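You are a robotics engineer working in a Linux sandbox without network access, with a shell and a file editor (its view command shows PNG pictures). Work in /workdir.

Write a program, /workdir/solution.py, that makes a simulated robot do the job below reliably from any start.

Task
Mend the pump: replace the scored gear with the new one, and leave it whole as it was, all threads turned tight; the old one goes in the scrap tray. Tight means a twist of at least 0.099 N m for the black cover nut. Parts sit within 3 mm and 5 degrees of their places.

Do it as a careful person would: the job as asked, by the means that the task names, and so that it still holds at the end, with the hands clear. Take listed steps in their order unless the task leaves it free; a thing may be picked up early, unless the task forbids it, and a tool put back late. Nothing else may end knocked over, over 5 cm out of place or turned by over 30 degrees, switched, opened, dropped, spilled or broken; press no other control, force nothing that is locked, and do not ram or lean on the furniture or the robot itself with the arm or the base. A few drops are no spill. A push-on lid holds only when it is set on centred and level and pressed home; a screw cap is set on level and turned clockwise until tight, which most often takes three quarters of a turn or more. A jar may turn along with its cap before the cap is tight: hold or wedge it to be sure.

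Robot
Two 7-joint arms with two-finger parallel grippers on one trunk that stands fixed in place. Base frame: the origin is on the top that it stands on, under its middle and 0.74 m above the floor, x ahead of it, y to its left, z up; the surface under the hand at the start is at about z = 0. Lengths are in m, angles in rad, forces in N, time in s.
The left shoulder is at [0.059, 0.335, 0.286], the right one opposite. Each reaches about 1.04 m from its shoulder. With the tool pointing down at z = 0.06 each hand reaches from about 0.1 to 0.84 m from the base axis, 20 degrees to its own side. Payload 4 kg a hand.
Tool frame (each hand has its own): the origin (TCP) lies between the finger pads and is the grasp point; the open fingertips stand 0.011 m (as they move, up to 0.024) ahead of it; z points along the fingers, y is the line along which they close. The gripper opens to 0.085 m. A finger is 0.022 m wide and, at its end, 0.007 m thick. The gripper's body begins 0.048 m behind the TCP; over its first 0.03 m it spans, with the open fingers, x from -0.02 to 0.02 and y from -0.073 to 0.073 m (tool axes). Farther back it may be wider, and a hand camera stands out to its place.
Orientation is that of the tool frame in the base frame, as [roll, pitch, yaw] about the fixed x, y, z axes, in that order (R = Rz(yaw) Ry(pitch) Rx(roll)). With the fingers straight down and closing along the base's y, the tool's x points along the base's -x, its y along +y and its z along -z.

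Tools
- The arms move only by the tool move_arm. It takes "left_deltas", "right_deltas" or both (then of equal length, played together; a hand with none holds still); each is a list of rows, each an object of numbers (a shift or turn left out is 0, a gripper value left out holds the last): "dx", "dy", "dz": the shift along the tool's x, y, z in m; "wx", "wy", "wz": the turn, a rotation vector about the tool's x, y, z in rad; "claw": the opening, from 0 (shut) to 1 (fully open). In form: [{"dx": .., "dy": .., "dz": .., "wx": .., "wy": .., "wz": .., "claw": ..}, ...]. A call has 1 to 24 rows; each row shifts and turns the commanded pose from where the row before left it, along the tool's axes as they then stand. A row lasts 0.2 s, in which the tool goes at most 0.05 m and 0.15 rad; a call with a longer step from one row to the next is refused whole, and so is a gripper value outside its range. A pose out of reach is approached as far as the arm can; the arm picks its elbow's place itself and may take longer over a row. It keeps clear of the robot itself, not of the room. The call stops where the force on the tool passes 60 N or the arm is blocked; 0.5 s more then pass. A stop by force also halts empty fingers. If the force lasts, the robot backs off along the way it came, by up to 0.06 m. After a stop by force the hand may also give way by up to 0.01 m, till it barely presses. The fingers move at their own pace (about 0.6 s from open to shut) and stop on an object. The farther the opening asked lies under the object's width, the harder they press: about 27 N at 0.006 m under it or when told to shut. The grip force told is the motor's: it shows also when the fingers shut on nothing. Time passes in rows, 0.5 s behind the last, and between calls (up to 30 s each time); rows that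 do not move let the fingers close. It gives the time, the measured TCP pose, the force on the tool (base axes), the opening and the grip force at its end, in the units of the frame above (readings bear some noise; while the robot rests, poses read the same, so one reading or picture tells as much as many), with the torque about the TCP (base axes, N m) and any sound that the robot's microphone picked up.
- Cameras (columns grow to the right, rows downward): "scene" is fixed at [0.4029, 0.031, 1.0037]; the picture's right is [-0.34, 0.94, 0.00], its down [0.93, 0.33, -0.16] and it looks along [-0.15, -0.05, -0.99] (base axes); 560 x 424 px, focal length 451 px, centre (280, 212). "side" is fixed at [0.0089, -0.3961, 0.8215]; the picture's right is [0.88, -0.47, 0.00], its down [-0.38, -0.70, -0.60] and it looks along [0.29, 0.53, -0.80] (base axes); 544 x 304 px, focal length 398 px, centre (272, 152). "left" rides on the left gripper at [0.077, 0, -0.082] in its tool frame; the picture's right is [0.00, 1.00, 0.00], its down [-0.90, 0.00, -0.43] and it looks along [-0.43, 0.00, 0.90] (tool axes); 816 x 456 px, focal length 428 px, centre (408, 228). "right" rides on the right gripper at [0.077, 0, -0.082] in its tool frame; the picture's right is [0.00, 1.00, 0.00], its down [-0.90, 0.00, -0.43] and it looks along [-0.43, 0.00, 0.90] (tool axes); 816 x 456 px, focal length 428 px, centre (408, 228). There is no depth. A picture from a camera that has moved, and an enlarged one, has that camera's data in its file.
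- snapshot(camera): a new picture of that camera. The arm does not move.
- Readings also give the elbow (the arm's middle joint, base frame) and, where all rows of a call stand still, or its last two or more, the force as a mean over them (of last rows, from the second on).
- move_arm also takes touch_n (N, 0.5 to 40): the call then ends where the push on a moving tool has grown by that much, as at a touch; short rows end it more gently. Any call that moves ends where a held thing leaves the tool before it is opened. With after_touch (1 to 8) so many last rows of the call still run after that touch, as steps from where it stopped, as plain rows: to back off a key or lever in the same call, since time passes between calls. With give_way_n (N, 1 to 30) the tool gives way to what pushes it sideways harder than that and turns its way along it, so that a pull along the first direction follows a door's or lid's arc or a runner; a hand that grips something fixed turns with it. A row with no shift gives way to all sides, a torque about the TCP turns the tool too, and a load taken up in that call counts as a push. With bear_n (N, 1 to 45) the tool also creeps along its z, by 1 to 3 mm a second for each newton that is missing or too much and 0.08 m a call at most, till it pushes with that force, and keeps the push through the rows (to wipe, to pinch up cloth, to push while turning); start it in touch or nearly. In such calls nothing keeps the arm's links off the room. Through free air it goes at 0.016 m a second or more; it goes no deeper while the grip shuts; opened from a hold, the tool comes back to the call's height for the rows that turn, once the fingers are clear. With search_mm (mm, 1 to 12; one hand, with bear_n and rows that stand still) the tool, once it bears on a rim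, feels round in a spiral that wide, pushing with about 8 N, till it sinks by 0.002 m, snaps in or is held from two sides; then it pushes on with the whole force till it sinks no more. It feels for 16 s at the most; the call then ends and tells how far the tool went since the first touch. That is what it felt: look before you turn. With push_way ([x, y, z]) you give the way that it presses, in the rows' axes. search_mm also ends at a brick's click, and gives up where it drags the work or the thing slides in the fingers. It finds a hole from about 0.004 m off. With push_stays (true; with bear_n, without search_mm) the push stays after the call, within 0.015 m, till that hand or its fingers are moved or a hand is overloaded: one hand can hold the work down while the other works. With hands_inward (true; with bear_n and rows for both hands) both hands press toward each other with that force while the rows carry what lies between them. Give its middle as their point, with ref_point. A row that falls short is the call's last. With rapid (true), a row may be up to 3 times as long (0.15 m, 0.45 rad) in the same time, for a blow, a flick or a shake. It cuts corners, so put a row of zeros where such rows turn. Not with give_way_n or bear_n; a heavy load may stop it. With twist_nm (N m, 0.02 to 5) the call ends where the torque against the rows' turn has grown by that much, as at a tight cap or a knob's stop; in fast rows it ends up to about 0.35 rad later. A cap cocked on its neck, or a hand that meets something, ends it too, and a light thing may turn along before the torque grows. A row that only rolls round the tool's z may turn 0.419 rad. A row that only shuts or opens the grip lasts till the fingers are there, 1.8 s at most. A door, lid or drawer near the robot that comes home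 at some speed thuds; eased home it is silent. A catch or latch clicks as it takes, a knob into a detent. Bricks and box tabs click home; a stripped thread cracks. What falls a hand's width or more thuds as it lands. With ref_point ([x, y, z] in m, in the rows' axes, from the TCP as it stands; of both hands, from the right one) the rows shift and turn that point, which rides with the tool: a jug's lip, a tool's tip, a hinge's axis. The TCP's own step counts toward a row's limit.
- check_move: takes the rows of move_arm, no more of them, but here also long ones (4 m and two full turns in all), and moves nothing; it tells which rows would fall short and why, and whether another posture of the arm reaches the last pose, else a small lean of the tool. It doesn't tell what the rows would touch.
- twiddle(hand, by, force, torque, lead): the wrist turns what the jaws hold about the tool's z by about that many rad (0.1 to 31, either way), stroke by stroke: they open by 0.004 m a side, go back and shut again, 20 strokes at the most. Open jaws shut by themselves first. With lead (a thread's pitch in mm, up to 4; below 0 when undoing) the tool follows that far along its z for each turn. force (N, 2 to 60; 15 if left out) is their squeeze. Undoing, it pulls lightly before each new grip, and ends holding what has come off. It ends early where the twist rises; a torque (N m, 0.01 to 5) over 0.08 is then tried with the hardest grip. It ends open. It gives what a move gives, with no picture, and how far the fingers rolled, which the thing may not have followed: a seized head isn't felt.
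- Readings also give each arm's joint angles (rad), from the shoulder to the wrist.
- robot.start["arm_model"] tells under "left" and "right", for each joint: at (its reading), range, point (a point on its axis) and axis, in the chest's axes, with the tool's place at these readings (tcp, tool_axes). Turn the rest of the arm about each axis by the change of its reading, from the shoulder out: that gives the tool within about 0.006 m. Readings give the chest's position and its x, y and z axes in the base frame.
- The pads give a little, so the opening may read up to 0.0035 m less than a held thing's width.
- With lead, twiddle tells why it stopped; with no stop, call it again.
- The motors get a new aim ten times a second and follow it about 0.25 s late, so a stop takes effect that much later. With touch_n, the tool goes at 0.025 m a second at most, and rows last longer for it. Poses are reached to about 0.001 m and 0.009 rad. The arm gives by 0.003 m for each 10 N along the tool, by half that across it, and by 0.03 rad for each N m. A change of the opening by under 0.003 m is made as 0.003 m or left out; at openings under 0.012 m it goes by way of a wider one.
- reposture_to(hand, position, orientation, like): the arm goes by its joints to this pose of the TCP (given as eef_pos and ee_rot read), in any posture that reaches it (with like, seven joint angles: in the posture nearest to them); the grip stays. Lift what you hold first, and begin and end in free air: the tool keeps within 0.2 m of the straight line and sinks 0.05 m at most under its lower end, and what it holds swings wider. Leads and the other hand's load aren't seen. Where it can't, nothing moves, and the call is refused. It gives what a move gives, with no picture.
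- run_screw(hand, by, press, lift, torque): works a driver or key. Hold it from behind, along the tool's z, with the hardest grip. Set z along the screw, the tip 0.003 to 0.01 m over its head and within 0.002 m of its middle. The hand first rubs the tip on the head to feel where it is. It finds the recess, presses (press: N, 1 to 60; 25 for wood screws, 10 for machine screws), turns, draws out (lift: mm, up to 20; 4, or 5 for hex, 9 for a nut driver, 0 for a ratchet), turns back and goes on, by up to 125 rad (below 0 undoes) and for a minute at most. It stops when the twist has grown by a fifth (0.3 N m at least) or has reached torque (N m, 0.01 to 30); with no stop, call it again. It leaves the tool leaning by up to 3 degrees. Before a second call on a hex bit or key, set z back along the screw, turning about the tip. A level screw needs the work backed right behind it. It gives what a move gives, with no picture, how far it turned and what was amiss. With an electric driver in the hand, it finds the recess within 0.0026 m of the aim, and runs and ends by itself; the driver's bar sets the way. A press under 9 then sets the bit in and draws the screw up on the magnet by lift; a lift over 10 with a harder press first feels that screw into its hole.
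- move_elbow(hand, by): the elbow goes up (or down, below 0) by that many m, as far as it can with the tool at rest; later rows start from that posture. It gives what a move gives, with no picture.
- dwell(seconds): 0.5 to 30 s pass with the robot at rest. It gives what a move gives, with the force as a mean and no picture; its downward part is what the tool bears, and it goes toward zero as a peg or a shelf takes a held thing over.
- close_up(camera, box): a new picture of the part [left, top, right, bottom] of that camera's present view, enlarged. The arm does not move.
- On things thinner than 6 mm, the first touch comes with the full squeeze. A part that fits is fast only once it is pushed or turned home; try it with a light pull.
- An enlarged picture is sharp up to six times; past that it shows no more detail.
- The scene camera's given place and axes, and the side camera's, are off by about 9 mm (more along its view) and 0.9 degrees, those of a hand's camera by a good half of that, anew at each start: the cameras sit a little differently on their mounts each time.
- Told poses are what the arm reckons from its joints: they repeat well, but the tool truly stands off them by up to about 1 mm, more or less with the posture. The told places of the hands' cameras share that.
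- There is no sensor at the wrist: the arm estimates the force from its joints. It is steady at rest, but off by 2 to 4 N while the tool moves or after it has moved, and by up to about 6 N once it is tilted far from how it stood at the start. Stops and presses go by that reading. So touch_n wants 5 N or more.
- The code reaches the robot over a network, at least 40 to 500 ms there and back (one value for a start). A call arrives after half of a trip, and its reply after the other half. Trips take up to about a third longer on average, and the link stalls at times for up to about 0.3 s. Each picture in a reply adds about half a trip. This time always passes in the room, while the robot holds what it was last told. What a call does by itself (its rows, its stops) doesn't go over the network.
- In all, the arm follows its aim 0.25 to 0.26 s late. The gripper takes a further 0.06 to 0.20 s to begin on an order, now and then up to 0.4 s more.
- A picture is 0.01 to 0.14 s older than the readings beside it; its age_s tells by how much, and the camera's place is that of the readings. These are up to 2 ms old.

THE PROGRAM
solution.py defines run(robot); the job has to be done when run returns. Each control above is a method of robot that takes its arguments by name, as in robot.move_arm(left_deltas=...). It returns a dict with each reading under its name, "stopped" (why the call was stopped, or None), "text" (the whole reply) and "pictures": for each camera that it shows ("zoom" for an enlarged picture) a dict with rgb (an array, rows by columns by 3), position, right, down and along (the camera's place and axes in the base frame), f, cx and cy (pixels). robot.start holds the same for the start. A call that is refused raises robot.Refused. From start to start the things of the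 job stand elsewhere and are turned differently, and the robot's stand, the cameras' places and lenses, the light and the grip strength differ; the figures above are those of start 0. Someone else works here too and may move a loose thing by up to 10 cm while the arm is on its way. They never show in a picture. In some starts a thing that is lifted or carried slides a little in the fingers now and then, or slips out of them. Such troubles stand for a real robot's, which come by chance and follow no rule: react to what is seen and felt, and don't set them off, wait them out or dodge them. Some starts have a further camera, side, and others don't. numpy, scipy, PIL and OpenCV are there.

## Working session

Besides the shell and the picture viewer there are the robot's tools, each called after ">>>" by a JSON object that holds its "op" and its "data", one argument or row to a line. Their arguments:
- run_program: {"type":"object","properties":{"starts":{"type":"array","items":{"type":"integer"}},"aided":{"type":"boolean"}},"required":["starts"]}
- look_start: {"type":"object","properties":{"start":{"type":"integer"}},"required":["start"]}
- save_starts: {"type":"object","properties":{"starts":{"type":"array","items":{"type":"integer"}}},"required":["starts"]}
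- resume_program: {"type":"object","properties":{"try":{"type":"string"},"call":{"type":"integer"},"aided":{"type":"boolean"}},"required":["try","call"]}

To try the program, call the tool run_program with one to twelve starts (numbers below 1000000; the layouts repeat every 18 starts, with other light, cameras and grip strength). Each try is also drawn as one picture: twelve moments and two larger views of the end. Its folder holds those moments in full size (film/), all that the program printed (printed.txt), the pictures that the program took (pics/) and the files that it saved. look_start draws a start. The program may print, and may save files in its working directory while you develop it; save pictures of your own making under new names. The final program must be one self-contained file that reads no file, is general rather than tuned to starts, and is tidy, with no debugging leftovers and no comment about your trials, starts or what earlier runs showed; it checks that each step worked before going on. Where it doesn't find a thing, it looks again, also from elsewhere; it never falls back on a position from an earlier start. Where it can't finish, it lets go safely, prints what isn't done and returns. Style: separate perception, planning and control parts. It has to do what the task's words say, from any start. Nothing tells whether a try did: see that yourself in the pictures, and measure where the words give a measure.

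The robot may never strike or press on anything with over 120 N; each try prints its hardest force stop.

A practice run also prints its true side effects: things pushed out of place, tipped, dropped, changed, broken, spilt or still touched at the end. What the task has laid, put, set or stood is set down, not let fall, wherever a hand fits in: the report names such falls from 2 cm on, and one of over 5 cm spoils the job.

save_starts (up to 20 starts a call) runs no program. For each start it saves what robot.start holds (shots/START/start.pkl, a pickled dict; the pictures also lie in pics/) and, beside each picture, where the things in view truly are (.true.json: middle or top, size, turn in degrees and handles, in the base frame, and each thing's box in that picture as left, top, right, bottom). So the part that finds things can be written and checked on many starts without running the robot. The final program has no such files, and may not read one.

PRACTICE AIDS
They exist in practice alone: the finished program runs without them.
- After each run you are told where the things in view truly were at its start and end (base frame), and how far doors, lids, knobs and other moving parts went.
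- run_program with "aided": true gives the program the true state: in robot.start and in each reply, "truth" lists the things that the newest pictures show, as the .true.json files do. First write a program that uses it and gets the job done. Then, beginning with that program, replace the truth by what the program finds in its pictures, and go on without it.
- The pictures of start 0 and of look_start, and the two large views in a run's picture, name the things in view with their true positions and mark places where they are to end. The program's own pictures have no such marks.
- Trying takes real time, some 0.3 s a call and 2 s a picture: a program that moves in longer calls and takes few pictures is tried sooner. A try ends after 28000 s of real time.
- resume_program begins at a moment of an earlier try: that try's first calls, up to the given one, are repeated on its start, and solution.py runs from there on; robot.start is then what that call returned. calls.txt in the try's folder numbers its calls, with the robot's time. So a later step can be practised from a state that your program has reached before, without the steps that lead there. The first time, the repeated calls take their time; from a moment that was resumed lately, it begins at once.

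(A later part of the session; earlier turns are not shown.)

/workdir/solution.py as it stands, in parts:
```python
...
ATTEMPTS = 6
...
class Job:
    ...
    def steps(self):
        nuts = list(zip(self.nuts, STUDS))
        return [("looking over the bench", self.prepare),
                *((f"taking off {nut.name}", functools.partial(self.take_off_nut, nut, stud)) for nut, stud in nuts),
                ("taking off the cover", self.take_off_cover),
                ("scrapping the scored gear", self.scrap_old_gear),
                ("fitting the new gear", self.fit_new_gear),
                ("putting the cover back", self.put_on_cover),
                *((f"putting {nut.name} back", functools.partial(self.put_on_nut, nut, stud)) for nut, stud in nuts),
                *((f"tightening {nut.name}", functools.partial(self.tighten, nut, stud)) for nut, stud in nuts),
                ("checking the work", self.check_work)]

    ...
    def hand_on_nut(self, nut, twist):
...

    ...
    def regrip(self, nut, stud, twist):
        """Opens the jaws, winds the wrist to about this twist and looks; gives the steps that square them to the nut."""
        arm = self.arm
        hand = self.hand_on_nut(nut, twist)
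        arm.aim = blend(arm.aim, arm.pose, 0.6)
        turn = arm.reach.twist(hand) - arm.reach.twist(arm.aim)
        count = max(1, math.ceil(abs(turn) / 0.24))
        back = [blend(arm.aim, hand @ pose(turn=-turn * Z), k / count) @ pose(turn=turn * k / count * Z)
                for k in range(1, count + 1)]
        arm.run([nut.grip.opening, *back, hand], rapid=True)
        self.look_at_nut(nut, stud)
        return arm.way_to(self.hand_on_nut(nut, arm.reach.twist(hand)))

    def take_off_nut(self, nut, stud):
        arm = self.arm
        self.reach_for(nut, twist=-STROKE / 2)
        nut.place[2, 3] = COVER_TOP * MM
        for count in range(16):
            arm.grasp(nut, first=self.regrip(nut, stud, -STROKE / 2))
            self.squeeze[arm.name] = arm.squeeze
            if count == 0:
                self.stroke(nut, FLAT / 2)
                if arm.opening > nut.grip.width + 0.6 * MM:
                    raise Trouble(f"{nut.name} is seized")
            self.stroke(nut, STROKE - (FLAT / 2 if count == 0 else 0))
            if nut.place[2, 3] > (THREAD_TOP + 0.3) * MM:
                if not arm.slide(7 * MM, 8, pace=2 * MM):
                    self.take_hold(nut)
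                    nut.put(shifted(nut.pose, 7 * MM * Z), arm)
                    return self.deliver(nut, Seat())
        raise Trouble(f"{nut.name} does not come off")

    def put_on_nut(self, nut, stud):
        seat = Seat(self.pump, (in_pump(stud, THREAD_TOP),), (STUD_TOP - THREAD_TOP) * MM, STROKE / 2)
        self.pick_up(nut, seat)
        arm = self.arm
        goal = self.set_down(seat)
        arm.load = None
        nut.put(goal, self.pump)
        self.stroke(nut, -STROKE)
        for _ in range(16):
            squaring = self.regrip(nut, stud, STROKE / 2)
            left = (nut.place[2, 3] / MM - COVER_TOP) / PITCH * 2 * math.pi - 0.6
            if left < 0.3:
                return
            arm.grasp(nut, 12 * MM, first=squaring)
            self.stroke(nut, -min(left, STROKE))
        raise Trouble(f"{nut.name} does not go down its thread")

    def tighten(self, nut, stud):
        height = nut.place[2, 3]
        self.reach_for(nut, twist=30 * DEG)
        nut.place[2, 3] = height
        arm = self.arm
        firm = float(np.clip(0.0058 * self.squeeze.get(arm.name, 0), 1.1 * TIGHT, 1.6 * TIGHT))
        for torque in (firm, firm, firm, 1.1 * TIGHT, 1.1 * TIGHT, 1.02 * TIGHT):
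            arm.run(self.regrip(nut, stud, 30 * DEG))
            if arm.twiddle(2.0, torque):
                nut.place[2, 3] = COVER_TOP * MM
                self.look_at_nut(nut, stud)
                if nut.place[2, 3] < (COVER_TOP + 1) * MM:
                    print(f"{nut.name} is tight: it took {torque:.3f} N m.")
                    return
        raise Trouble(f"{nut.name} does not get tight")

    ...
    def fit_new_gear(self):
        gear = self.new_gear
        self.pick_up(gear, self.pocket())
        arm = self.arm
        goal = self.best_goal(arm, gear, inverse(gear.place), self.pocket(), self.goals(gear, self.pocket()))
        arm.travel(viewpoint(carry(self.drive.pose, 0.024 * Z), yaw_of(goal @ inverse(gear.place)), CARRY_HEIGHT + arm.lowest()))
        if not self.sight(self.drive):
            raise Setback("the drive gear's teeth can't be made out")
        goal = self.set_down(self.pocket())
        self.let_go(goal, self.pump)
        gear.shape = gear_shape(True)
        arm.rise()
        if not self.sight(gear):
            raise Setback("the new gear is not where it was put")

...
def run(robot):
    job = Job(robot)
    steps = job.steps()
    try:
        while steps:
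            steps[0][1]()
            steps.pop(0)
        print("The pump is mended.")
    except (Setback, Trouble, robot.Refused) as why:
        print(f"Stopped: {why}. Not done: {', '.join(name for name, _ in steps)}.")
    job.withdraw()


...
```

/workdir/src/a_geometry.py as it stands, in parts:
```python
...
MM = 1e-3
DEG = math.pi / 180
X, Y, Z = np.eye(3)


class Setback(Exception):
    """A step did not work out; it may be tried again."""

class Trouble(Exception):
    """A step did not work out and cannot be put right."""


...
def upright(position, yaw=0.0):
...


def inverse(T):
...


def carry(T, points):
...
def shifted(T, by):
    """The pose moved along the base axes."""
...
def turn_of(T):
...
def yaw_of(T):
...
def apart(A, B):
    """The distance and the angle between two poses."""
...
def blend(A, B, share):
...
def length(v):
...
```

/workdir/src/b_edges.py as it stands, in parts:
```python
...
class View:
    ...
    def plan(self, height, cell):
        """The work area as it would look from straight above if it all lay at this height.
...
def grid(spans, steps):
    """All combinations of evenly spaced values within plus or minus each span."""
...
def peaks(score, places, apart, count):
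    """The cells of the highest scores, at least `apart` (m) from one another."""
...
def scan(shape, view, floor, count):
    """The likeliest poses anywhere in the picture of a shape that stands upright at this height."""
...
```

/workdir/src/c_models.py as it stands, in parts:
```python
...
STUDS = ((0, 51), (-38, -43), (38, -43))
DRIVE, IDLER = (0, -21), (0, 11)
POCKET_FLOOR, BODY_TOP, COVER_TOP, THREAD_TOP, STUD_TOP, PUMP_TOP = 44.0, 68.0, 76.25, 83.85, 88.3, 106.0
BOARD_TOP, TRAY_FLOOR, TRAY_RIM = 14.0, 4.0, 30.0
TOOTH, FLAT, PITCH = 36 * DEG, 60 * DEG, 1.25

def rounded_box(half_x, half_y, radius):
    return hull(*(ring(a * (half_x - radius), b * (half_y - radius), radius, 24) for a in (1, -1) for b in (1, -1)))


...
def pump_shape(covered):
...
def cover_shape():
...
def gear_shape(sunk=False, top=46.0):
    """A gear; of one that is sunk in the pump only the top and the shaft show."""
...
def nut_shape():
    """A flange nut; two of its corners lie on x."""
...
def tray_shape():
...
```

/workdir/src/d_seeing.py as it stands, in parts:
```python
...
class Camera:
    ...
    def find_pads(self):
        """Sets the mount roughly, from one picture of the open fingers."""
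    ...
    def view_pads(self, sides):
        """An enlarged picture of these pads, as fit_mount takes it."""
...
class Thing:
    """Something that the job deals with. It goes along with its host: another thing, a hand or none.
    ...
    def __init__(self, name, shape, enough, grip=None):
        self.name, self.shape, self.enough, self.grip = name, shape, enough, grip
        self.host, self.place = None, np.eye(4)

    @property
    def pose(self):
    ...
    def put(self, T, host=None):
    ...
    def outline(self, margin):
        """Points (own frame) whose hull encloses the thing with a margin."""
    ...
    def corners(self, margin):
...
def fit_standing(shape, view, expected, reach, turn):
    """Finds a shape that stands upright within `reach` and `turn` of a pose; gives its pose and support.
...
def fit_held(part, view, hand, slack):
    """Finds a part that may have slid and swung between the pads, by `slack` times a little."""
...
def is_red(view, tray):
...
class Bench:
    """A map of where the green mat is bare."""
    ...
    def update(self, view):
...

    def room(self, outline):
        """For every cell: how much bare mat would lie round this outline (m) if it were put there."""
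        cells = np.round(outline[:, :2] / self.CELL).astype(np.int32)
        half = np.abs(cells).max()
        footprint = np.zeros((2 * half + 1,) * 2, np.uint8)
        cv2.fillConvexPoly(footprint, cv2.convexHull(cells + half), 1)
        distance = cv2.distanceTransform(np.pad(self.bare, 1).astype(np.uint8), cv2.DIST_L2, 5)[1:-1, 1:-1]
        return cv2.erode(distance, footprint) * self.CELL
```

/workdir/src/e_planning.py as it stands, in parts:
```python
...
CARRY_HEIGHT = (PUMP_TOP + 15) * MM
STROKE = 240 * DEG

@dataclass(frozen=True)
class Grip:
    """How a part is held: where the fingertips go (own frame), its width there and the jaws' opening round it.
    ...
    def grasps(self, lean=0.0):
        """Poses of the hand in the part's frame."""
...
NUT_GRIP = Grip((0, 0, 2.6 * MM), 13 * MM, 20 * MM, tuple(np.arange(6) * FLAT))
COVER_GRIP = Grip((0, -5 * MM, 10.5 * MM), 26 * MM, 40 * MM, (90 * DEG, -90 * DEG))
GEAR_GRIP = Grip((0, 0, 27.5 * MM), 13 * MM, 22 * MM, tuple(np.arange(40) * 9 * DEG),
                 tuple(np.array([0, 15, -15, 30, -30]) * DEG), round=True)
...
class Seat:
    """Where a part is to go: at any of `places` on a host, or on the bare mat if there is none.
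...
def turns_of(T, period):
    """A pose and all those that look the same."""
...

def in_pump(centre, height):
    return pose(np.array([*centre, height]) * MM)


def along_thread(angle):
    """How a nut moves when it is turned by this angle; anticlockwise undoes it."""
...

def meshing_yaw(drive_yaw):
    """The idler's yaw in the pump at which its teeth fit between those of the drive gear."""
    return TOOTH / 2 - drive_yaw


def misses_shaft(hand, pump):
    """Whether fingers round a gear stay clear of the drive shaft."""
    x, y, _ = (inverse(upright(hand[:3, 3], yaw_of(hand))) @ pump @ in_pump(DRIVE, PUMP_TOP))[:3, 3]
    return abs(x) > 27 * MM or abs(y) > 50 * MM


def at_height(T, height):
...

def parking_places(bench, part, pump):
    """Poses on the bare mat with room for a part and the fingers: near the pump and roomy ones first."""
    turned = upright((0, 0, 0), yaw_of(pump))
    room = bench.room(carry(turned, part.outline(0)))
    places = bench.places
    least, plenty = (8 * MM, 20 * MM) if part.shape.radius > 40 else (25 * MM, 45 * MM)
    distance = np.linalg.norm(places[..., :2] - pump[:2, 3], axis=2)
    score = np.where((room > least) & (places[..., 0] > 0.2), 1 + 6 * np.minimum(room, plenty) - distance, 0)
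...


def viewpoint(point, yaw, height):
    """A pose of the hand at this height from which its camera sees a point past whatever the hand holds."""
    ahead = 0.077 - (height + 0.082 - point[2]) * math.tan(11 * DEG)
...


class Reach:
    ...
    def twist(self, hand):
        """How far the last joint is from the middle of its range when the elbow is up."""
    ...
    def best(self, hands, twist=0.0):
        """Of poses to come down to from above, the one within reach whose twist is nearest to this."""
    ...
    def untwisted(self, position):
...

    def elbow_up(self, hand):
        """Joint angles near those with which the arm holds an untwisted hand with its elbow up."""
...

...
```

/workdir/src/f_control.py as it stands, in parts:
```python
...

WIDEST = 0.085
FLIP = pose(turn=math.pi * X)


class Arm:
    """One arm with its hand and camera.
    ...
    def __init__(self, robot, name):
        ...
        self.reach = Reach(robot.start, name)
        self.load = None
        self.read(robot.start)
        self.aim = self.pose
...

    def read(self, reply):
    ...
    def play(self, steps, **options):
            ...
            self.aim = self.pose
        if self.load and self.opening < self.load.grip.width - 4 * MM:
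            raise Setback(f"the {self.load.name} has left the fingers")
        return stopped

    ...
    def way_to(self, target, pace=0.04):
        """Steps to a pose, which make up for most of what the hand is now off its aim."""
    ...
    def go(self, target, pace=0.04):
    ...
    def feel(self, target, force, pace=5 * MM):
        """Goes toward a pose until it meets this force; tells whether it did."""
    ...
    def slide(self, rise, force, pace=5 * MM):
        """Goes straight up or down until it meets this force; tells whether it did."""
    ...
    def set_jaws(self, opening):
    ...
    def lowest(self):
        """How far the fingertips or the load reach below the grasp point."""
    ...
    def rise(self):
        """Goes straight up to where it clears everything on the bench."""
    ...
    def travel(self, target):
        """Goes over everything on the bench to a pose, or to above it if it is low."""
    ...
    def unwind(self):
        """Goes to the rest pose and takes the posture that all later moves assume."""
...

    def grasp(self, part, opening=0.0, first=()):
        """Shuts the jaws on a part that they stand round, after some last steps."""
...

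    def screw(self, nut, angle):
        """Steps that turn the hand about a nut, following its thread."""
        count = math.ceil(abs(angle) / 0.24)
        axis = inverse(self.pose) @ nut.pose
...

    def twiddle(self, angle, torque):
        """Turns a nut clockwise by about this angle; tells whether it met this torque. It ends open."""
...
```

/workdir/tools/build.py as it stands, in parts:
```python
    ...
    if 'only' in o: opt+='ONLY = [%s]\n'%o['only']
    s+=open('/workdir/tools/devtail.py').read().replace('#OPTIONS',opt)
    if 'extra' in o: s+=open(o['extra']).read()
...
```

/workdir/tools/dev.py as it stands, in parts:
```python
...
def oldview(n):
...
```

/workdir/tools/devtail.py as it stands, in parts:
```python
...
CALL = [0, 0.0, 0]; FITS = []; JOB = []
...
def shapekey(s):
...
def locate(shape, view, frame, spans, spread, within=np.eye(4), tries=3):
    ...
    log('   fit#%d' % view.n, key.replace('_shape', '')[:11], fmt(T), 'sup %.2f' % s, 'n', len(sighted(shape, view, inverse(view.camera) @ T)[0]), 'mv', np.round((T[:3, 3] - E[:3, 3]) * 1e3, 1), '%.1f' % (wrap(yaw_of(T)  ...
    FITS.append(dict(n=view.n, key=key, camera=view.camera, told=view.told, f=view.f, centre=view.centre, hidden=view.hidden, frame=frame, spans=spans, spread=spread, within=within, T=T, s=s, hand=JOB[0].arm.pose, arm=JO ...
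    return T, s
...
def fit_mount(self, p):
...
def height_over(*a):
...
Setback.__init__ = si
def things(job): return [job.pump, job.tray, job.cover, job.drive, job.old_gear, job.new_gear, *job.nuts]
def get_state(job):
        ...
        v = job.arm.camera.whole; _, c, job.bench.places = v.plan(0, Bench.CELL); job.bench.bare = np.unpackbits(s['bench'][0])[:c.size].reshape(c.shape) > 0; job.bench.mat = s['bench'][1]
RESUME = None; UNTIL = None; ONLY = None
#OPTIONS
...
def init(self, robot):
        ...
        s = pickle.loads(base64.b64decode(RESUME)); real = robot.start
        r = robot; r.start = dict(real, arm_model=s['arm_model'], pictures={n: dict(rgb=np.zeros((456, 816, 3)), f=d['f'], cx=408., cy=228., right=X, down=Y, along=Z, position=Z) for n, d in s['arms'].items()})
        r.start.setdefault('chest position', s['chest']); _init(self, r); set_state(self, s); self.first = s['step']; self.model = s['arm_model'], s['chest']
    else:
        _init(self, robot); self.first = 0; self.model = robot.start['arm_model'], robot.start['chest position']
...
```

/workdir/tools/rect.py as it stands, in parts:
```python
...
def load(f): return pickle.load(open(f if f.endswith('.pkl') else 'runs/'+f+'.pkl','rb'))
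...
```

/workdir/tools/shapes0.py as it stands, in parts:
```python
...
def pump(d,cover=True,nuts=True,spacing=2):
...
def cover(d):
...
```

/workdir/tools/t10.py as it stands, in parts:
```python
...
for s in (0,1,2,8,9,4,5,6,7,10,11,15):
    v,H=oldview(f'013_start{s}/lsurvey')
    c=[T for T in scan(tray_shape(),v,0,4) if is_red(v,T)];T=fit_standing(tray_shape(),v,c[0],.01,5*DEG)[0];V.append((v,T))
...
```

View /workdir/view/a.png

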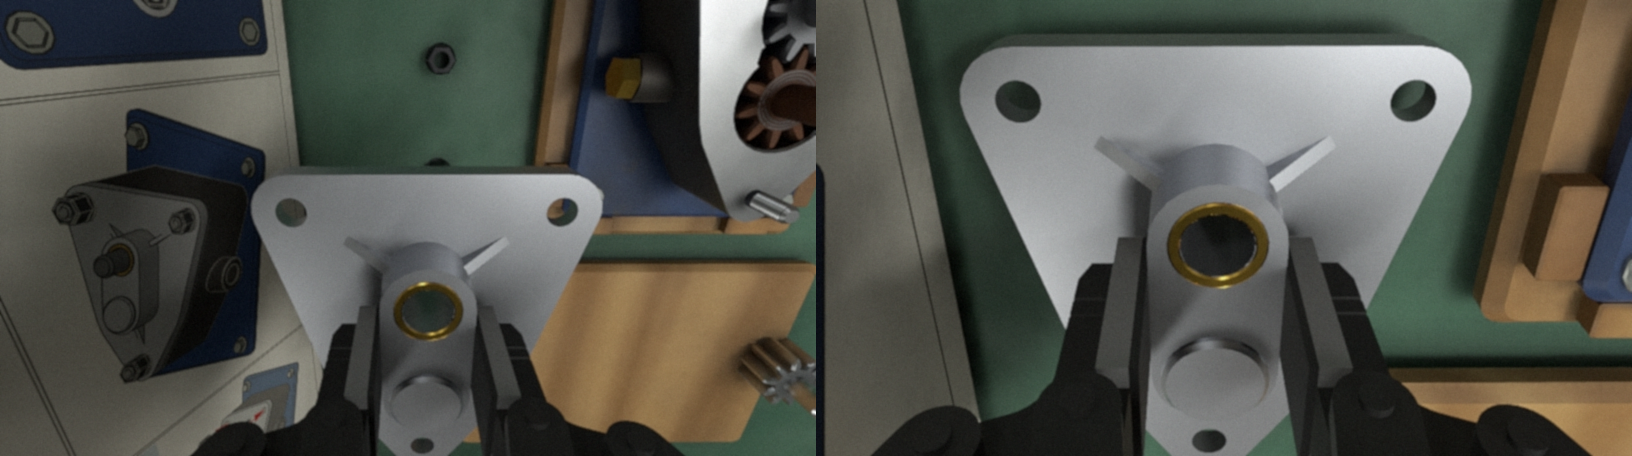

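View /workdir/runs/017_start22/film.png

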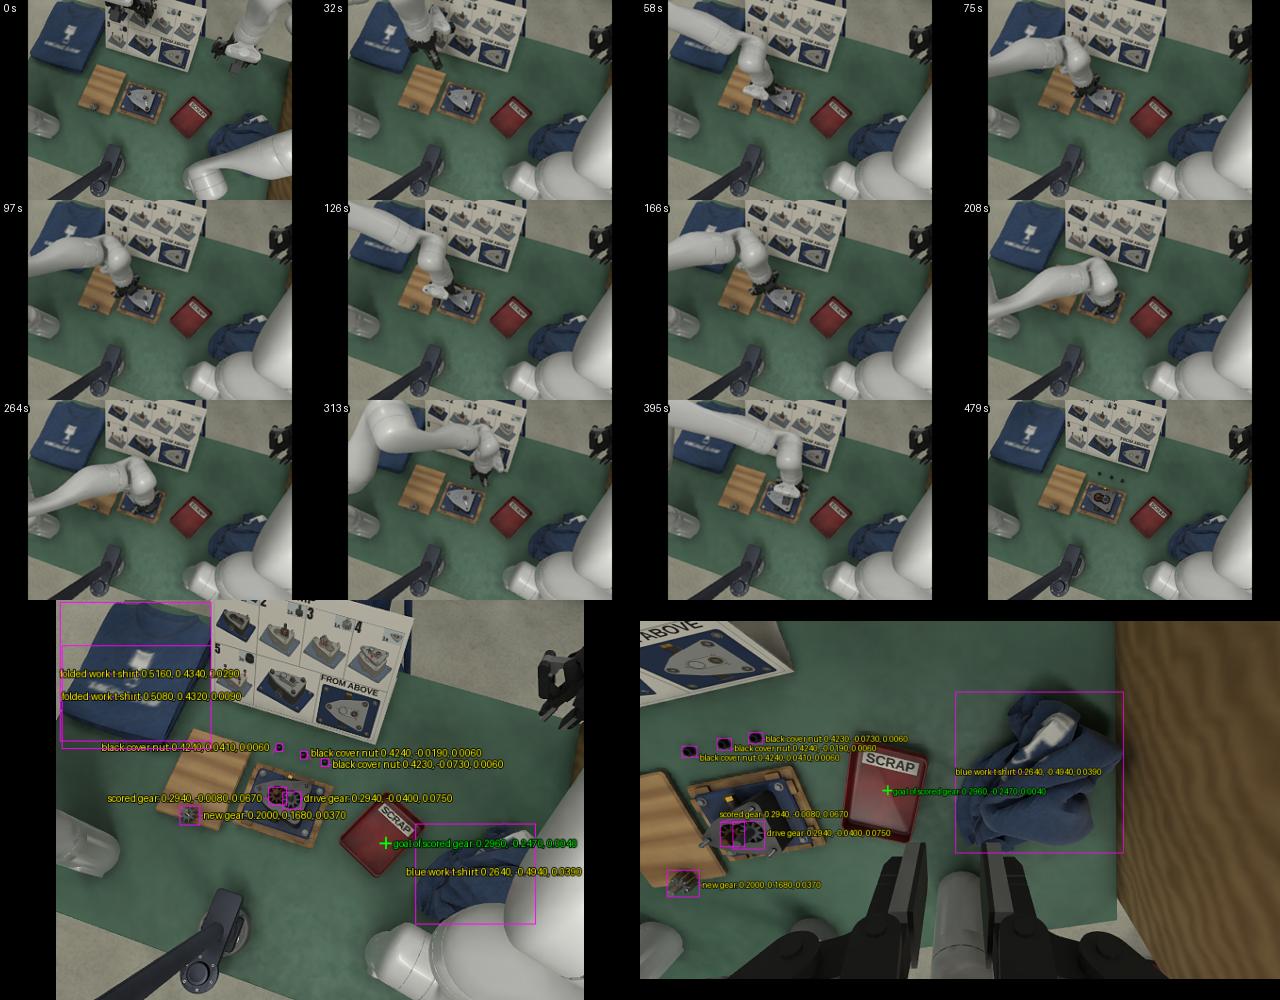

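```bash
cd /workdir; python - <<'EOF'
s=open('src/d_seeing.py').read()
s=s.replace('''    def room(self, outline):
        """For every cell: how much bare mat would lie round this outline (m) if it were put there."""
        cells = np.round(outline[:, :2] / self.CELL).astype(np.int32)
        half = np.abs(cells).max()
        footprint = np.zeros((2 * half + 1,) * 2, np.uint8)
        cv2.fillConvexPoly(footprint, cv2.convexHull(cells + half), 1)
        distance = cv2.distanceTransform(np.pad(self.bare, 1).astype(np.uint8), cv2.DIST_L2, 5)[1:-1, 1:-1]
        return cv2.erode(distance, footprint) * self.CELL
''','''    def room(self, outline, obstacles):
        """For every cell: how much bare mat would lie round an outline that was put there, with these obstacles."""
        bare = self.bare.astype(np.uint8)
        for points in obstacles:
            cv2.fillConvexPoly(bare, self._polygon(points - self.places[0, 0]), 0)
        polygon = self._polygon(outline)
        half = np.abs(polygon).max()
        footprint = cv2.fillConvexPoly(np.zeros((2 * half + 1,) * 2, np.uint8), polygon + half, 1)
        distance = cv2.distanceTransform(np.pad(bare, 1), cv2.DIST_L2, 5)[1:-1, 1:-1]
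        return cv2.erode(distance, footprint) * self.CELL

    def _polygon(self, points):
        return cv2.convexHull(np.round(points[:, :2] / self.CELL).astype(np.int32))


class Scene:
    """What is known of the things on the bench, and the looks that renew it."""

    def __init__(self):
        self.bench = Bench()
        self.pump = Thing("pump", pump_shape(True), 0.55)
        self.tray = Thing("scrap tray", tray_shape(), 0.55)
        self.cover = Thing("cover", cover_shape(), 0.55, COVER_GRIP)
        self.drive = Thing("drive gear", gear_shape(True, PUMP_TOP - POCKET_FLOOR), 0.45)
        self.old_gear = Thing("scored gear", gear_shape(True), 0.45, GEAR_GRIP)
        self.new_gear = Thing("new gear", gear_shape(), 0.45, GEAR_GRIP)
        self.nuts = [Thing(f"nut {k + 1}", nut_shape(), 0.4, NUT_GRIP) for k in range(len(STUDS))]
        self.parts = [self.cover, self.old_gear, self.new_gear, *self.nuts]
        self.cover.put(in_pump((0, 0), BODY_TOP), self.pump)
        self.drive.put(in_pump(DRIVE, POCKET_FLOOR), self.pump)
        self.old_gear.put(in_pump(IDLER, POCKET_FLOOR), self.pump)
        for nut, stud in zip(self.nuts, STUDS):
            nut.put(in_pump(stud, COVER_TOP), self.pump)

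    def move(self, thing, T, host=None):
        """Notes where a thing is now, and with that what shows of the pump and the gears."""
        thing.put(T, host)
        self.pump.shape = pump_shape(self.cover.host is self.pump)
        for gear in (self.old_gear, self.new_gear):
            gear.shape = gear_shape(True) if gear.host is self.pump else gear_shape()

    def sees(self, thing, view, reach=4 * MM):
        """Whether a picture shows a thing standing about where it should; if so, its pose is renewed."""
        turn = 3 * DEG if thing.shape.radius > 40 else math.pi
        found, support = fit_standing(thing.shape, view, thing.pose, reach, turn)
        if support < thing.enough or (thing is self.tray and not is_red(view, found)):
            return False
        thing.put(found, thing.host)
        return True

    def look_at(self, camera, thing, reach=4 * MM):
        return self.sees(thing, camera.view(thing.corners(reach + 3 * MM)), reach)

    def sight(self, camera, part):
        """Whether a part is still about where it was; one in the pump is looked for together with the pump."""
        return (part.host is not self.pump or self.look_at(camera, self.pump)) and self.look_at(camera, part)

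    def look_at_load(self, arm):
        """Renews how the held part sits between the fingers."""
        part = arm.load
        for slack in (1, 3):
            view = arm.camera.view(part.corners(5 * MM * slack), subject=part)
            found, support = fit_held(part, view, arm.pose, slack)
            if support > part.enough:
                return part.put(found, arm)
        raise Setback(f"the {part.name} can't be made out between the fingers")

    def look_at_nut(self, camera, nut, stud):
        """Renews the yaw of a nut on its stud, and its height if that is clearly not as reckoned."""
        view = camera.view()
        reckoned = nut.place[2, 3]
        if not (self.sees(self.pump, view, 2 * MM) and self.sees(nut, view, 2 * MM)):
            raise Setback(f"{nut.name} can't be made out on its stud")
        foot = self.pump.pose @ in_pump(stud, 0)
        height = height_over(foot, nut.pose, view)
        height = reckoned if abs(height - reckoned) < 1 * MM else height
        nut.put(upright(foot[:3, 3] + height * Z, yaw_of(nut.pose)), self.pump)

    def find(self, camera, thing, view):
        """Searches a whole picture for a thing, and looks closely at what might be it."""
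        last = thing.pose, thing.host
        floors = (BOARD_TOP, 0) if thing is self.new_gear else (0, BOARD_TOP) if thing.grip else (0,)
        self.move(thing, thing.pose)
        for floor in floors:
            for candidate in scan(thing.shape, view, floor * MM, 4):
                thing.put(candidate)
                if not self.is_taken(thing) and self.look_at(camera, thing, 2 * thing.shape.step):
                    return True
        self.move(thing, *last)
        return False

    def is_taken(self, thing):
        """Whether another part of the same kind is known to stand where this one seems to."""
        twins = [other for other in (self.drive, *self.parts) if other is not thing and other.shape.radius == thing.shape.radius]
        return any(length(other.pose[:2, 3] - thing.pose[:2, 3]) < 1.5 * other.shape.radius * MM for other in twins)
''')
open('src/d_seeing.py','w').write(s)

s=open('src/e_planning.py').read()
a=s.index('@dataclass(frozen=True)\nclass Grip');b=s.index('@dataclass(frozen=True)\nclass Seat')
grip=s[a:b];s=s[:a]+s[b:]
s=s.replace('''def in_pump(centre, height):
    return pose(np.array([*centre, height]) * MM)


''','')
a=s.index('def parking_places');b=s.index('def viewpoint')
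s=s[:a]+s[b:]
s=s.rstrip()+'''


class Planner:
    """Chooses arms, grasps and places for the things of a scene."""

    def __init__(self, scene):
        self.scene = scene

    def parking_places(self, part):
        """Poses on the bare mat with room for a part and the fingers: near the pump and roomy ones first."""
        scene = self.scene
        obstacles = [other.corners(0) for other in scene.parts if other is not part and other.host is None]
        if part is not scene.cover and scene.cover.host is scene.pump:
            obstacles += [carry(place, scene.cover.outline(0)) for place in self.parking_places(scene.cover)[:1]]
        turned = upright((0, 0, 0), yaw_of(scene.pump.pose))
        room, places = scene.bench.room(carry(turned, part.outline(0)), obstacles), scene.bench.places
        least, plenty = (6 * MM, 15 * MM) if part is scene.cover else (22 * MM, 36 * MM)
        distance = np.linalg.norm(places[..., :2] - scene.pump.pose[:2, 3], axis=2)
        score = np.where((room > least) & (places[..., 0] > 0.2), 1 + 6 * np.minimum(room, plenty) - distance, 0)
        return [shifted(turned, places[cell]) for cell in peaks(score, places, 0.03, 30)]

    def goals(self, part, seat):
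        """The poses that would do for a part, in groups: the best group first."""
        places = [seat.host.pose @ place for place in seat.places] if seat.host else self.parking_places(part)
        return [turns_of(place, part.shape.period) for place in places]

    def best_hand(self, arm, part, hands, twist=0.0):
        hands = [hand for hand in hands if not part.grip.round or misses_shaft(hand, self.scene.pump.pose)]
        return arm.reach.best(hands, twist)

    def goal(self, arm, part, grasp, seat):
        """The pose that an arm best takes a part to when it holds it in this way, or None."""
        for group in self.goals(part, seat):
            hand = self.best_hand(arm, part, [goal @ grasp for goal in group], seat.twist)
            if hand is not None:
                return hand @ inverse(grasp)
        return None

    def grasp(self, arms, part, seat=None, twist=0.0):
        """The first of these arms that can take a part and bring it to its seat, and its hand's pose on the part."""
        for lean in part.grip.leans:
            for arm in arms:
                hand = self.best_hand(arm, part, [part.pose @ grasp for grasp in part.grip.grasps(lean)], twist)
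                if hand is not None and (not seat or self.goal(arm, part, inverse(part.pose) @ hand, seat) is not None):
                    return arm, hand
        raise Trouble(f"neither arm reaches both the {part.name} and its place")

    def tray_seat(self):
        spots = sorted(grid((0.025, 0.04), 0.025), key=length)
        return Seat(self.scene.tray, tuple(pose((*spot, TRAY_FLOOR * MM)) for spot in spots))

    def gear_seat(self):
        """The idler's pocket, with the teeth turned so as to fit between those of the drive gear."""
        yaw = TOOTH / 2 - yaw_of(self.scene.drive.place)
        return Seat(self.scene.pump, (in_pump(IDLER, POCKET_FLOOR) @ pose(turn=yaw * Z),), (BODY_TOP - POCKET_FLOOR) * MM)

    def cover_seat(self):
        return Seat(self.scene.pump, (in_pump((0, 0), BODY_TOP),), (PUMP_TOP - BODY_TOP) * MM)

    def nut_seat(self, stud):
        return Seat(self.scene.pump, (in_pump(stud, THREAD_TOP),), (STUD_TOP - THREAD_TOP) * MM, STROKE / 2)
'''
a=s.index('def meshing_yaw');b=s.index('def misses_shaft');s=s[:a]+s[b:]
open('src/e_planning.py','w').write(s)
s=open('src/c_models.py').read()
s=s.replace('''def rounded_box''','''def in_pump(centre, height):
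    return pose(np.array([*centre, height]) * MM)


def rounded_box''')
open('src/c_models.py','w').write(s.rstrip()+'\n\n\n'+grip.rstrip()+'\n')

s=open('src/f_control.py').read()
a=s.index('    def grasp(self, part');b=s.index('    def screw(')
s=s[:a]+'''    def shut(self, part, opening=0.0, first=()):
        """Shuts the jaws on a part that they stand round, after some last steps."""
        self.run([*first, opening])
        if abs(self.opening - part.grip.width) > 2.5 * MM:
            raise Setback(f"the jaws did not close on the {part.name}")
        if opening == 0:
            self.strength = self.squeeze

'''+s[b:]
s=s.replace("        self.load = None\n","        self.load, self.strength = None, 0.0\n")
s=s.replace('''        if self.load and self.opening < self.load.grip.width - 4 * MM:
            raise Setback(f"the {self.load.name} has left the fingers")
''','''        if self.load and (self.opening < self.load.grip.width - 4 * MM or "left the tool" in (stopped or "")):
            part, self.load = self.load, None
            raise Slip(part)
''')
s=s.replace('''    def twiddle(''','''    def wind_to(self, hand, opening):
        """Opens the jaws and rolls the wrist round what they stand over, to this pose."""
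        self.aim = blend(self.aim, self.pose, 0.6)
        turn = self.reach.twist(hand) - self.reach.twist(self.aim)
        count = max(1, math.ceil(abs(turn) / ROLL_STEP))
        unturned = hand @ pose(turn=-turn * Z)
        steps = [blend(self.aim, unturned, k / count) @ pose(turn=turn * k / count * Z) for k in range(1, count + 1)]
        self.run([opening, *steps, hand], rapid=True)

    def twiddle(''').replace('abs(angle) / 0.24','abs(angle) / ROLL_STEP').replace('WIDEST = 0.085\n','WIDEST = 0.085\nROLL_STEP = 0.24\n')
s=s.rstrip()+'''


class Hands:
    """Picks parts up and puts them in place with either arm, looking before and after each move that matters."""

    def __init__(self, robot, scene, planner):
        self.scene, self.planner = scene, planner
        self.arms = [Arm(robot, "left"), Arm(robot, "right")]
        self.arm = self.arms[0]

    def use(self, arm):
        """Makes this the arm at work; the other one rests."""
        if arm is not self.arm:
            self.arm.travel(self.arm.rest)
            self.arm = arm

    def get_ready(self):
        for self.arm in self.arms:
            self.arm.unwind()
        for arm in reversed(self.arms):
            self.use(arm)
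            self.calibrate(arm)

    def calibrate(self, arm):
        for x, y in ((0.34, 0.08), (0.3, 0.0), (0.38, 0.14)):
            arm.travel(arm.reach.untwisted((x, arm.reach.side * y, 0.3)))
            arm.set_jaws(WIDEST)
            arm.camera.find_pads()
            pictures = [arm.camera.view_pads((side,)) for side in (0, 1)]
            arm.set_jaws(NUT_GRIP.opening)
            if arm.camera.fit_mount(pictures + [arm.camera.view_pads((0, 1))]):
                return
        raise Trouble(f"the {arm.name} camera does not show the finger pads")

    def search(self, *things):
        """Looks for things from high above, from one place after another."""
        arm, scene = self.arm, self.scene
        for lookout in arm.reach.lookouts():
            arm.travel(lookout)
            if not arm.load:
                arm.set_jaws(NUT_GRIP.opening)
                scene.bench.update(arm.camera.view())
                arm.set_jaws(WIDEST)
            view = arm.camera.view()
            scene.bench.update(view)
            things = [thing for thing in things if not scene.find(arm.camera, thing, view)]
            if not things:
                return
        raise Trouble(f"the {things[0].name} is nowhere to be seen")

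    def reach_for(self, part, seat=None, twist=0.0):
        """Brings open jaws round a part; gives the pose for the hand to shut in."""
        scene = self.scene
        for _ in range(ATTEMPTS):
            arm, hand = self.planner.grasp(sorted(self.arms, key=lambda arm: arm is not self.arm), part, seat, twist)
            self.use(arm)
            arm.rise()
            arm.set_jaws(part.grip.opening)
            arm.travel(hand)
            grasp = inverse(part.pose) @ hand
            if not scene.sight(arm.camera, part):
                self.search(scene.pump if part.host is scene.pump else part)
            elif length((part.pose @ grasp - hand)[:2, 3]) < 8 * MM:
                top = max(part.corners(0)[:, 2].max(), STUD_TOP * MM if part.host is scene.pump else 0)
                arm.go(at_height(self.planner.grasp([arm], part, seat, twist)[1], top + 0.031), pace=0.02)
                if scene.look_at(arm.camera, part):
                    hand = self.planner.grasp([arm], part, seat, twist)[1]
                    if arm.feel(hand, 8):
                        raise Setback(f"the fingers met something on their way to the {part.name}")
                    return hand
        raise Setback(f"the {part.name} does not stay in sight")

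    def pick_up(self, part, seat):
        hand = self.reach_for(part, seat)
        self.arm.shut(part, first=self.arm.way_to(hand))
        in_pump_now = part.host is self.scene.pump
        self.take_hold(part)
        if in_pump_now and self.arm.slide(PUMP_TOP * MM - part.pose[2, 3] + 3 * MM, 25):
            raise Setback(f"the {part.name} does not come out")

    def take_hold(self, part):
        part.former = part.pose, part.host
        self.scene.move(part, part.pose, self.arm)
        self.arm.load = part

    def hover(self, seat):
        """Carries the held part to above its seat; gives the pose that it is to take there."""
        arm, part, scene = self.arm, self.arm.load, self.scene
        arm.rise()
        if not seat.host:
            scene.bench.update(arm.camera.view())
        for _ in range(ATTEMPTS):
            goal = self.planner.goal(arm, part, inverse(part.place), seat)
            if goal is None:
                raise Setback(f"the place for the {part.name} is out of reach")
            arm.travel(goal @ inverse(part.place))
            scene.look_at_load(arm)
            if not seat.host:
                scene.bench.update(arm.camera.view())
            elif not scene.look_at(arm.camera, seat.host):
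                self.search(seat.host)
                continue
            again = self.planner.goal(arm, part, inverse(part.place), seat)
            if again is not None and apart(goal, again)[0] < 8 * MM:
                return again
        raise Setback(f"the place for the {part.name} does not stay in sight")

    def set_down(self, seat):
        """Lowers the held part until it rests on its seat; gives its pose there."""
        arm, part = self.arm, self.arm.load
        goal = self.hover(seat)
        mouth = shifted(goal, seat.depth * Z)
        arm.go(shifted(mouth, 16 * MM * Z) @ inverse(part.place), pace=0.015)
        self.scene.look_at_load(arm)
        met = False
        if seat.depth:
            self.line_up(mouth)
        else:
            met = arm.feel(shifted(goal, 4 * MM * Z) @ inverse(part.place), 8)
        for height, pace in ((4 * MM, 3 * MM), (-2.5 * MM, 1.5 * MM)):
            drop = part.pose[2, 3] - goal[2, 3] - height
            met = met or (drop > 1 * MM and arm.slide(-drop, 7, pace))
        if part.pose[2, 3] - goal[2, 3] > 2 * MM:
            raise Setback(f"the {part.name} stopped short of its place")
        return goal

    def line_up(self, mouth):
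        """Brings the held part down to just above a pose, in short steps that each put its miss right."""
        arm, part = self.arm, self.arm.load
        for gap in (10, 7, 5, 4, 3, 2.5, 2):
            arm.go(shifted(mouth, gap * MM * Z) @ inverse(part.place))
            miss = inverse(mouth) @ part.pose
            if gap <= 5 and length(miss[:2, 3]) < 0.35 * MM and length(turn_of(miss)) < 0.012:
                return

    def let_go(self, resting, host):
        part, self.arm.load = self.arm.load, None
        self.scene.move(part, resting, host)
        self.arm.set_jaws(part.grip.opening)

    def deliver(self, part, seat):
        """Takes a part to its seat, lets go of it and sees that it is there."""
        if self.arm.load is not part:
            self.pick_up(part, seat)
        self.let_go(self.set_down(seat), seat.host)
        self.arm.rise()
        if not self.scene.sight(self.arm.camera, part):
            raise Setback(f"the {part.name} is not where it was put")

    def recover(self, setback):
        """Gets the hand clear after a setback, and finds a part that has slipped out of it."""
        arm, scene = self.arm, self.scene
        if isinstance(setback, Slip):
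            part = setback.part
            scene.move(part, *part.former)
            arm.set_jaws(part.grip.opening)
            arm.rise()
            if not scene.sight(arm.camera, part):
                self.search(part)
        else:
            if not arm.load and arm.opening < NUT_GRIP.opening - 2 * MM:
                arm.set_jaws(NUT_GRIP.opening)
            arm.rise()
'''
open('src/f_control.py','w').write(s)

s=open('src/e_planning.py').read()
s=s.replace('''    def elbow_up(''','''    def lookouts(self):
        """Poses from which the camera looks straight down on the whole bench."""
        return [pose((x, self.side * y, 0.36), 0.445 * Y) @ pose(turn=math.pi * Z)
                for x, y in ((0.33, 0.02), (0.38, -0.03), (0.3, 0.1))]

    def elbow_up(''')
open('src/e_planning.py','w').write(s)
s=open('src/a_geometry.py').read()
s=s.replace('''class Trouble(''','''class Slip(Setback):
    """A held part has left the fingers."""

    def __init__(self, part):
        super().__init__(f"the {part.name} has left the fingers")
        self.part = part


class Trouble(''').replace('X, Y, Z = np.eye(3)\n','X, Y, Z = np.eye(3)\nATTEMPTS = 6\n')
open('src/a_geometry.py','w').write(s)
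s=open('src/d_seeing.py').read()
s=s.replace("        self.host, self.place = None, np.eye(4)\n","        self.host, self.place, self.former = None, np.eye(4), None\n")
open('src/d_seeing.py','w').write(s)

s=open('tools/devtail.py').read()
s=s.replace('JOB[0].arm','JOB[0].hands.arm')
a=s.index('def things(job)');b=s.index('RESUME = None')
s=s[:a]+'''def things(job): sc = job.scene; return [sc.pump, sc.tray, sc.drive, *sc.parts]
def get_state(job):
    b = job.scene.bench
    return dict(arm=job.hands.arm.name, arms={a.name: dict(aim=a.aim, rest=a.rest, strength=a.strength, mount=a.camera.mount, told=a.camera.told_mount, f=a.camera.whole.f, load=a.load and a.load.name) for a in job.hands.arms},
                things={t.name: (t.host and t.host.name, t.place, shapekey(t.shape)) for t in things(job)}, bench=(np.packbits(b.bare) if b.bare is not None else None, b.mat), call=CALL[0])
def set_state(job, s):
    names = {t.name: t for t in things(job) + job.hands.arms}; job.hands.arm = names[s['arm']]; CALL[0] = s['call']; b = job.scene.bench
    for a in job.hands.arms:
        d = s['arms'][a.name]; a.aim = d['aim']; a.rest = d['rest']; a.camera.mount = d['mount']; a.camera.told_mount = d['told']; a.load = names.get(d['load']); a.strength = d.get('strength', 25)
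    for n, (h, p, k) in s['things'].items(): names[n].host = names.get(h); names[n].place = p; names[n].shape = eval(k)
    if s['bench'][0] is not None:
        v = job.hands.arm.camera.whole; _, c, b.places = v.plan(0, Bench.CELL); b.bare = np.unpackbits(s['bench'][0])[:c.size].reshape(c.shape) > 0; b.mat = s['bench'][1]
'''+s[b:]
s=s.replace("r = robot; r.start = dict(real,","r = robot\n        if 'left_eef_pos' not in real: real = robot.real.dwell(seconds=0.5); s['call'] += 1\n        r.start = dict(real,")
open('tools/devtail.py','w').write(s)
EOF
cat > src/g_job.py <<'EOF'


# ======================================================================================
# The job
# ======================================================================================

TIGHT = 0.099


class Job:
    """The steps of the repair. Each starts from what the scene holds, so it can be taken up again."""

    def __init__(self, robot):
        self.scene = Scene()
        self.planner = Planner(self.scene)
        self.hands = Hands(robot, self.scene, self.planner)

    def steps(self):
        def for_each_nut(words, action):
            return [(words.format(nut.name), functools.partial(action, nut, stud))
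                    for nut, stud in zip(self.scene.nuts, STUDS)]

        return [("looking over the bench", self.prepare),
                *for_each_nut("taking off {}", self.take_off_nut),
                ("taking off the cover", self.take_off_cover),
                ("scrapping the scored gear", self.scrap_old_gear),
                ("fitting the new gear", self.fit_new_gear),
                ("putting the cover back", self.put_on_cover),
                *for_each_nut("putting {} back", self.put_on_nut),
                *for_each_nut("tightening {}", self.tighten),
                ("checking the work", self.check_work)]

    def attempt(self, step):
        """Does a step, and takes it up again after each setback."""
        setback = None
        for _ in range(ATTEMPTS):
            try:
                if setback:
                    self.hands.recover(setback)
                return step()
            except Setback as why:
                print(f"Setback: {why}.")
                setback = why
        raise Trouble(setback)

    def prepare(self):
        self.hands.get_ready()
        self.hands.search(self.scene.pump, self.scene.tray, self.scene.new_gear)

    def take_off_nut(self, nut, stud):
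        if nut.host is self.scene.pump:
            self.unscrew(nut, stud)
        self.hands.deliver(nut, Seat())

    def take_off_cover(self):
        self.hands.deliver(self.scene.cover, Seat())

    def scrap_old_gear(self):
        self.hands.deliver(self.scene.old_gear, self.planner.tray_seat())

    def fit_new_gear(self):
        hands, scene, gear = self.hands, self.scene, self.scene.new_gear
        if hands.arm.load is not gear:
            hands.pick_up(gear, self.planner.gear_seat())
        arm = hands.arm
        goal = self.planner.goal(arm, gear, inverse(gear.place), self.planner.gear_seat())
        teeth = carry(scene.drive.pose, scene.drive.shape.face * MM * Z)
        arm.travel(viewpoint(teeth, yaw_of(goal @ inverse(gear.place)), CARRY_HEIGHT + arm.lowest()))
        if not scene.sight(arm.camera, scene.drive):
            raise Setback("the drive gear's teeth can't be made out")
        hands.deliver(gear, self.planner.gear_seat())

    def put_on_cover(self):
        self.hands.deliver(self.scene.cover, self.planner.cover_seat())

    def put_on_nut(self, nut, stud):
        hands, seat = self.hands, self.planner.nut_seat(stud)
        if nut.host is self.scene.pump:
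            hands.reach_for(nut, twist=STROKE / 2)
        else:
            if hands.arm.load is not nut:
                hands.pick_up(nut, seat)
            goal = hands.set_down(seat)
            hands.arm.load = None
            nut.put(goal, self.scene.pump)
            self.stroke(nut, -STROKE)
        for _ in range(16):
            squaring = self.regrip(nut, stud, STROKE / 2)
            left = (nut.place[2, 3] / MM - COVER_TOP) / PITCH * 2 * math.pi - 0.6
            if left < 0.3:
                return
            hands.arm.shut(nut, 12 * MM, squaring)
            self.stroke(nut, -min(left, STROKE))
        raise Trouble(f"{nut.name} does not go down its thread")

    def tighten(self, nut, stud):
        self.hands.reach_for(nut, twist=30 * DEG)
        arm = self.hands.arm
        firm = float(np.clip(0.0058 * arm.strength, 1.1 * TIGHT, 1.6 * TIGHT))
        for torque in (firm, firm, firm, 1.1 * TIGHT, 1.1 * TIGHT, 1.02 * TIGHT):
            arm.run(self.regrip(nut, stud, 30 * DEG))
            if arm.twiddle(2.0, torque):
                nut.place[2, 3] = COVER_TOP * MM
                self.scene.look_at_nut(arm.camera, nut, stud)
                if nut.place[2, 3] < (COVER_TOP + 1) * MM:
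                    return print(f"{nut.name.capitalize()} is tight: it took {torque:.3f} N m.")
        raise Trouble(f"{nut.name} does not get tight")

    def check_work(self):
        self.hands.search(self.scene.pump, self.scene.tray)

    def unscrew(self, nut, stud):
        """Turns a nut off its stud, stroke by stroke; it ends holding it."""
        self.hands.reach_for(nut, twist=-STROKE / 2)
        arm = self.hands.arm
        for count in range(16):
            arm.shut(nut, first=self.regrip(nut, stud, -STROKE / 2))
            if count == 0:
                self.stroke(nut, FLAT / 2)
                if arm.opening > nut.grip.width + 0.8 * MM:
                    raise Setback(f"the jaws slip round {nut.name}")
            self.stroke(nut, STROKE - (FLAT / 2 if count == 0 else 0))
            if nut.place[2, 3] > (THREAD_TOP + 0.3) * MM:
                held = inverse(arm.pose) @ nut.pose
                if not arm.slide(7 * MM, 8, pace=2 * MM):
                    nut.place[2, 3] = THREAD_TOP * MM
                    self.hands.take_hold(nut)
                    nut.place = held
                    return
        raise Trouble(f"{nut.name} does not come off")

    def stroke(self, nut, angle):
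        arm = self.hands.arm
        arm.run(arm.screw(nut, angle), rapid=True)
        nut.put(nut.pose @ along_thread(angle), self.scene.pump)

    def regrip(self, nut, stud, twist):
        """Opens the jaws, winds the wrist to about this twist and looks; gives the steps that square them to the nut."""
        arm = self.hands.arm
        arm.wind_to(hand_on_nut(arm.reach, nut, twist), nut.grip.opening)
        self.scene.look_at_nut(arm.camera, nut, stud)
        return arm.way_to(hand_on_nut(arm.reach, nut, arm.reach.twist(arm.aim)))

    def withdraw(self):
        self.hands.arm.travel(self.hands.arm.rest)


def run(robot):
    job = Job(robot)
    steps = job.steps()
    try:
        while steps:
            job.attempt(steps[0][1])
            steps.pop(0)
        print("The pump is mended.")
    except (Trouble, robot.Refused) as why:
        print(f"Stopped: {why}. Not done: {', '.join(name for name, _ in steps)}.")
    job.withdraw()
EOF
python - <<'EOF'
s=open('/workdir/src/e_planning.py').read()
s=s.replace('''def viewpoint(''','''def hand_on_nut(reach, nut, twist):
    """The pose of the hand on a nut's flats that is nearest to this twist of the wrist."""
    return min((nut.pose @ grasp for grasp in nut.grip.grasps()), key=lambda hand: abs(reach.twist(hand) - twist))


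def viewpoint(''')
open('/workdir/src/e_planning.py','w').write(s)
EOF
python tools/build.py dev resume=017_start22:4; python tools/build.py dev; python - <<'EOF'
exec(open('/workdir/tools/dev.py').read())
for s in (0,4,7,11):
    v,H=oldview(f'013_start{s}/lsurvey');sc=Scene();sc.bench.update(v);sc.pump.put(scan(sc.pump.shape,v,0,1)[0]);sc.new_gear.put(scan(gear_shape(),v,.014,1)[0]);p=Planner(sc);o=[]
    for part in sc.nuts+[sc.cover]:
        t=time.time();T=p.parking_places(part)[0];sc.move(part,T);o.append((T-sc.pump.pose)[:2,3])
    print(s,o,time.time()-t)
EOF
```

```text
resume call 216
1587 lines
1586 lines
0 [array([-0.061, -0.142]), array([ 0.125, -0.1  ]), array([-0.001, -0.133]), array([ 0.143, -0.001])] 0.0441892147064209
4 [array([ 0.044, -0.14 ]), array([-0.091, -0.14 ]), array([ 0.119, -0.092]), array([0.143, 0.001])] 0.03892326354980469
7 [array([ 0.118, -0.093]), array([0.157, 0.108]), array([0.112, 0.084]), array([ 0.142, -0.   ])] 0.015339374542236328
11 [array([-0.014, -0.144]), array([ 0.121, -0.102]), array([ 0.112, -0.051]), array([0.142, 0.036])] 0.018036365509033203
```

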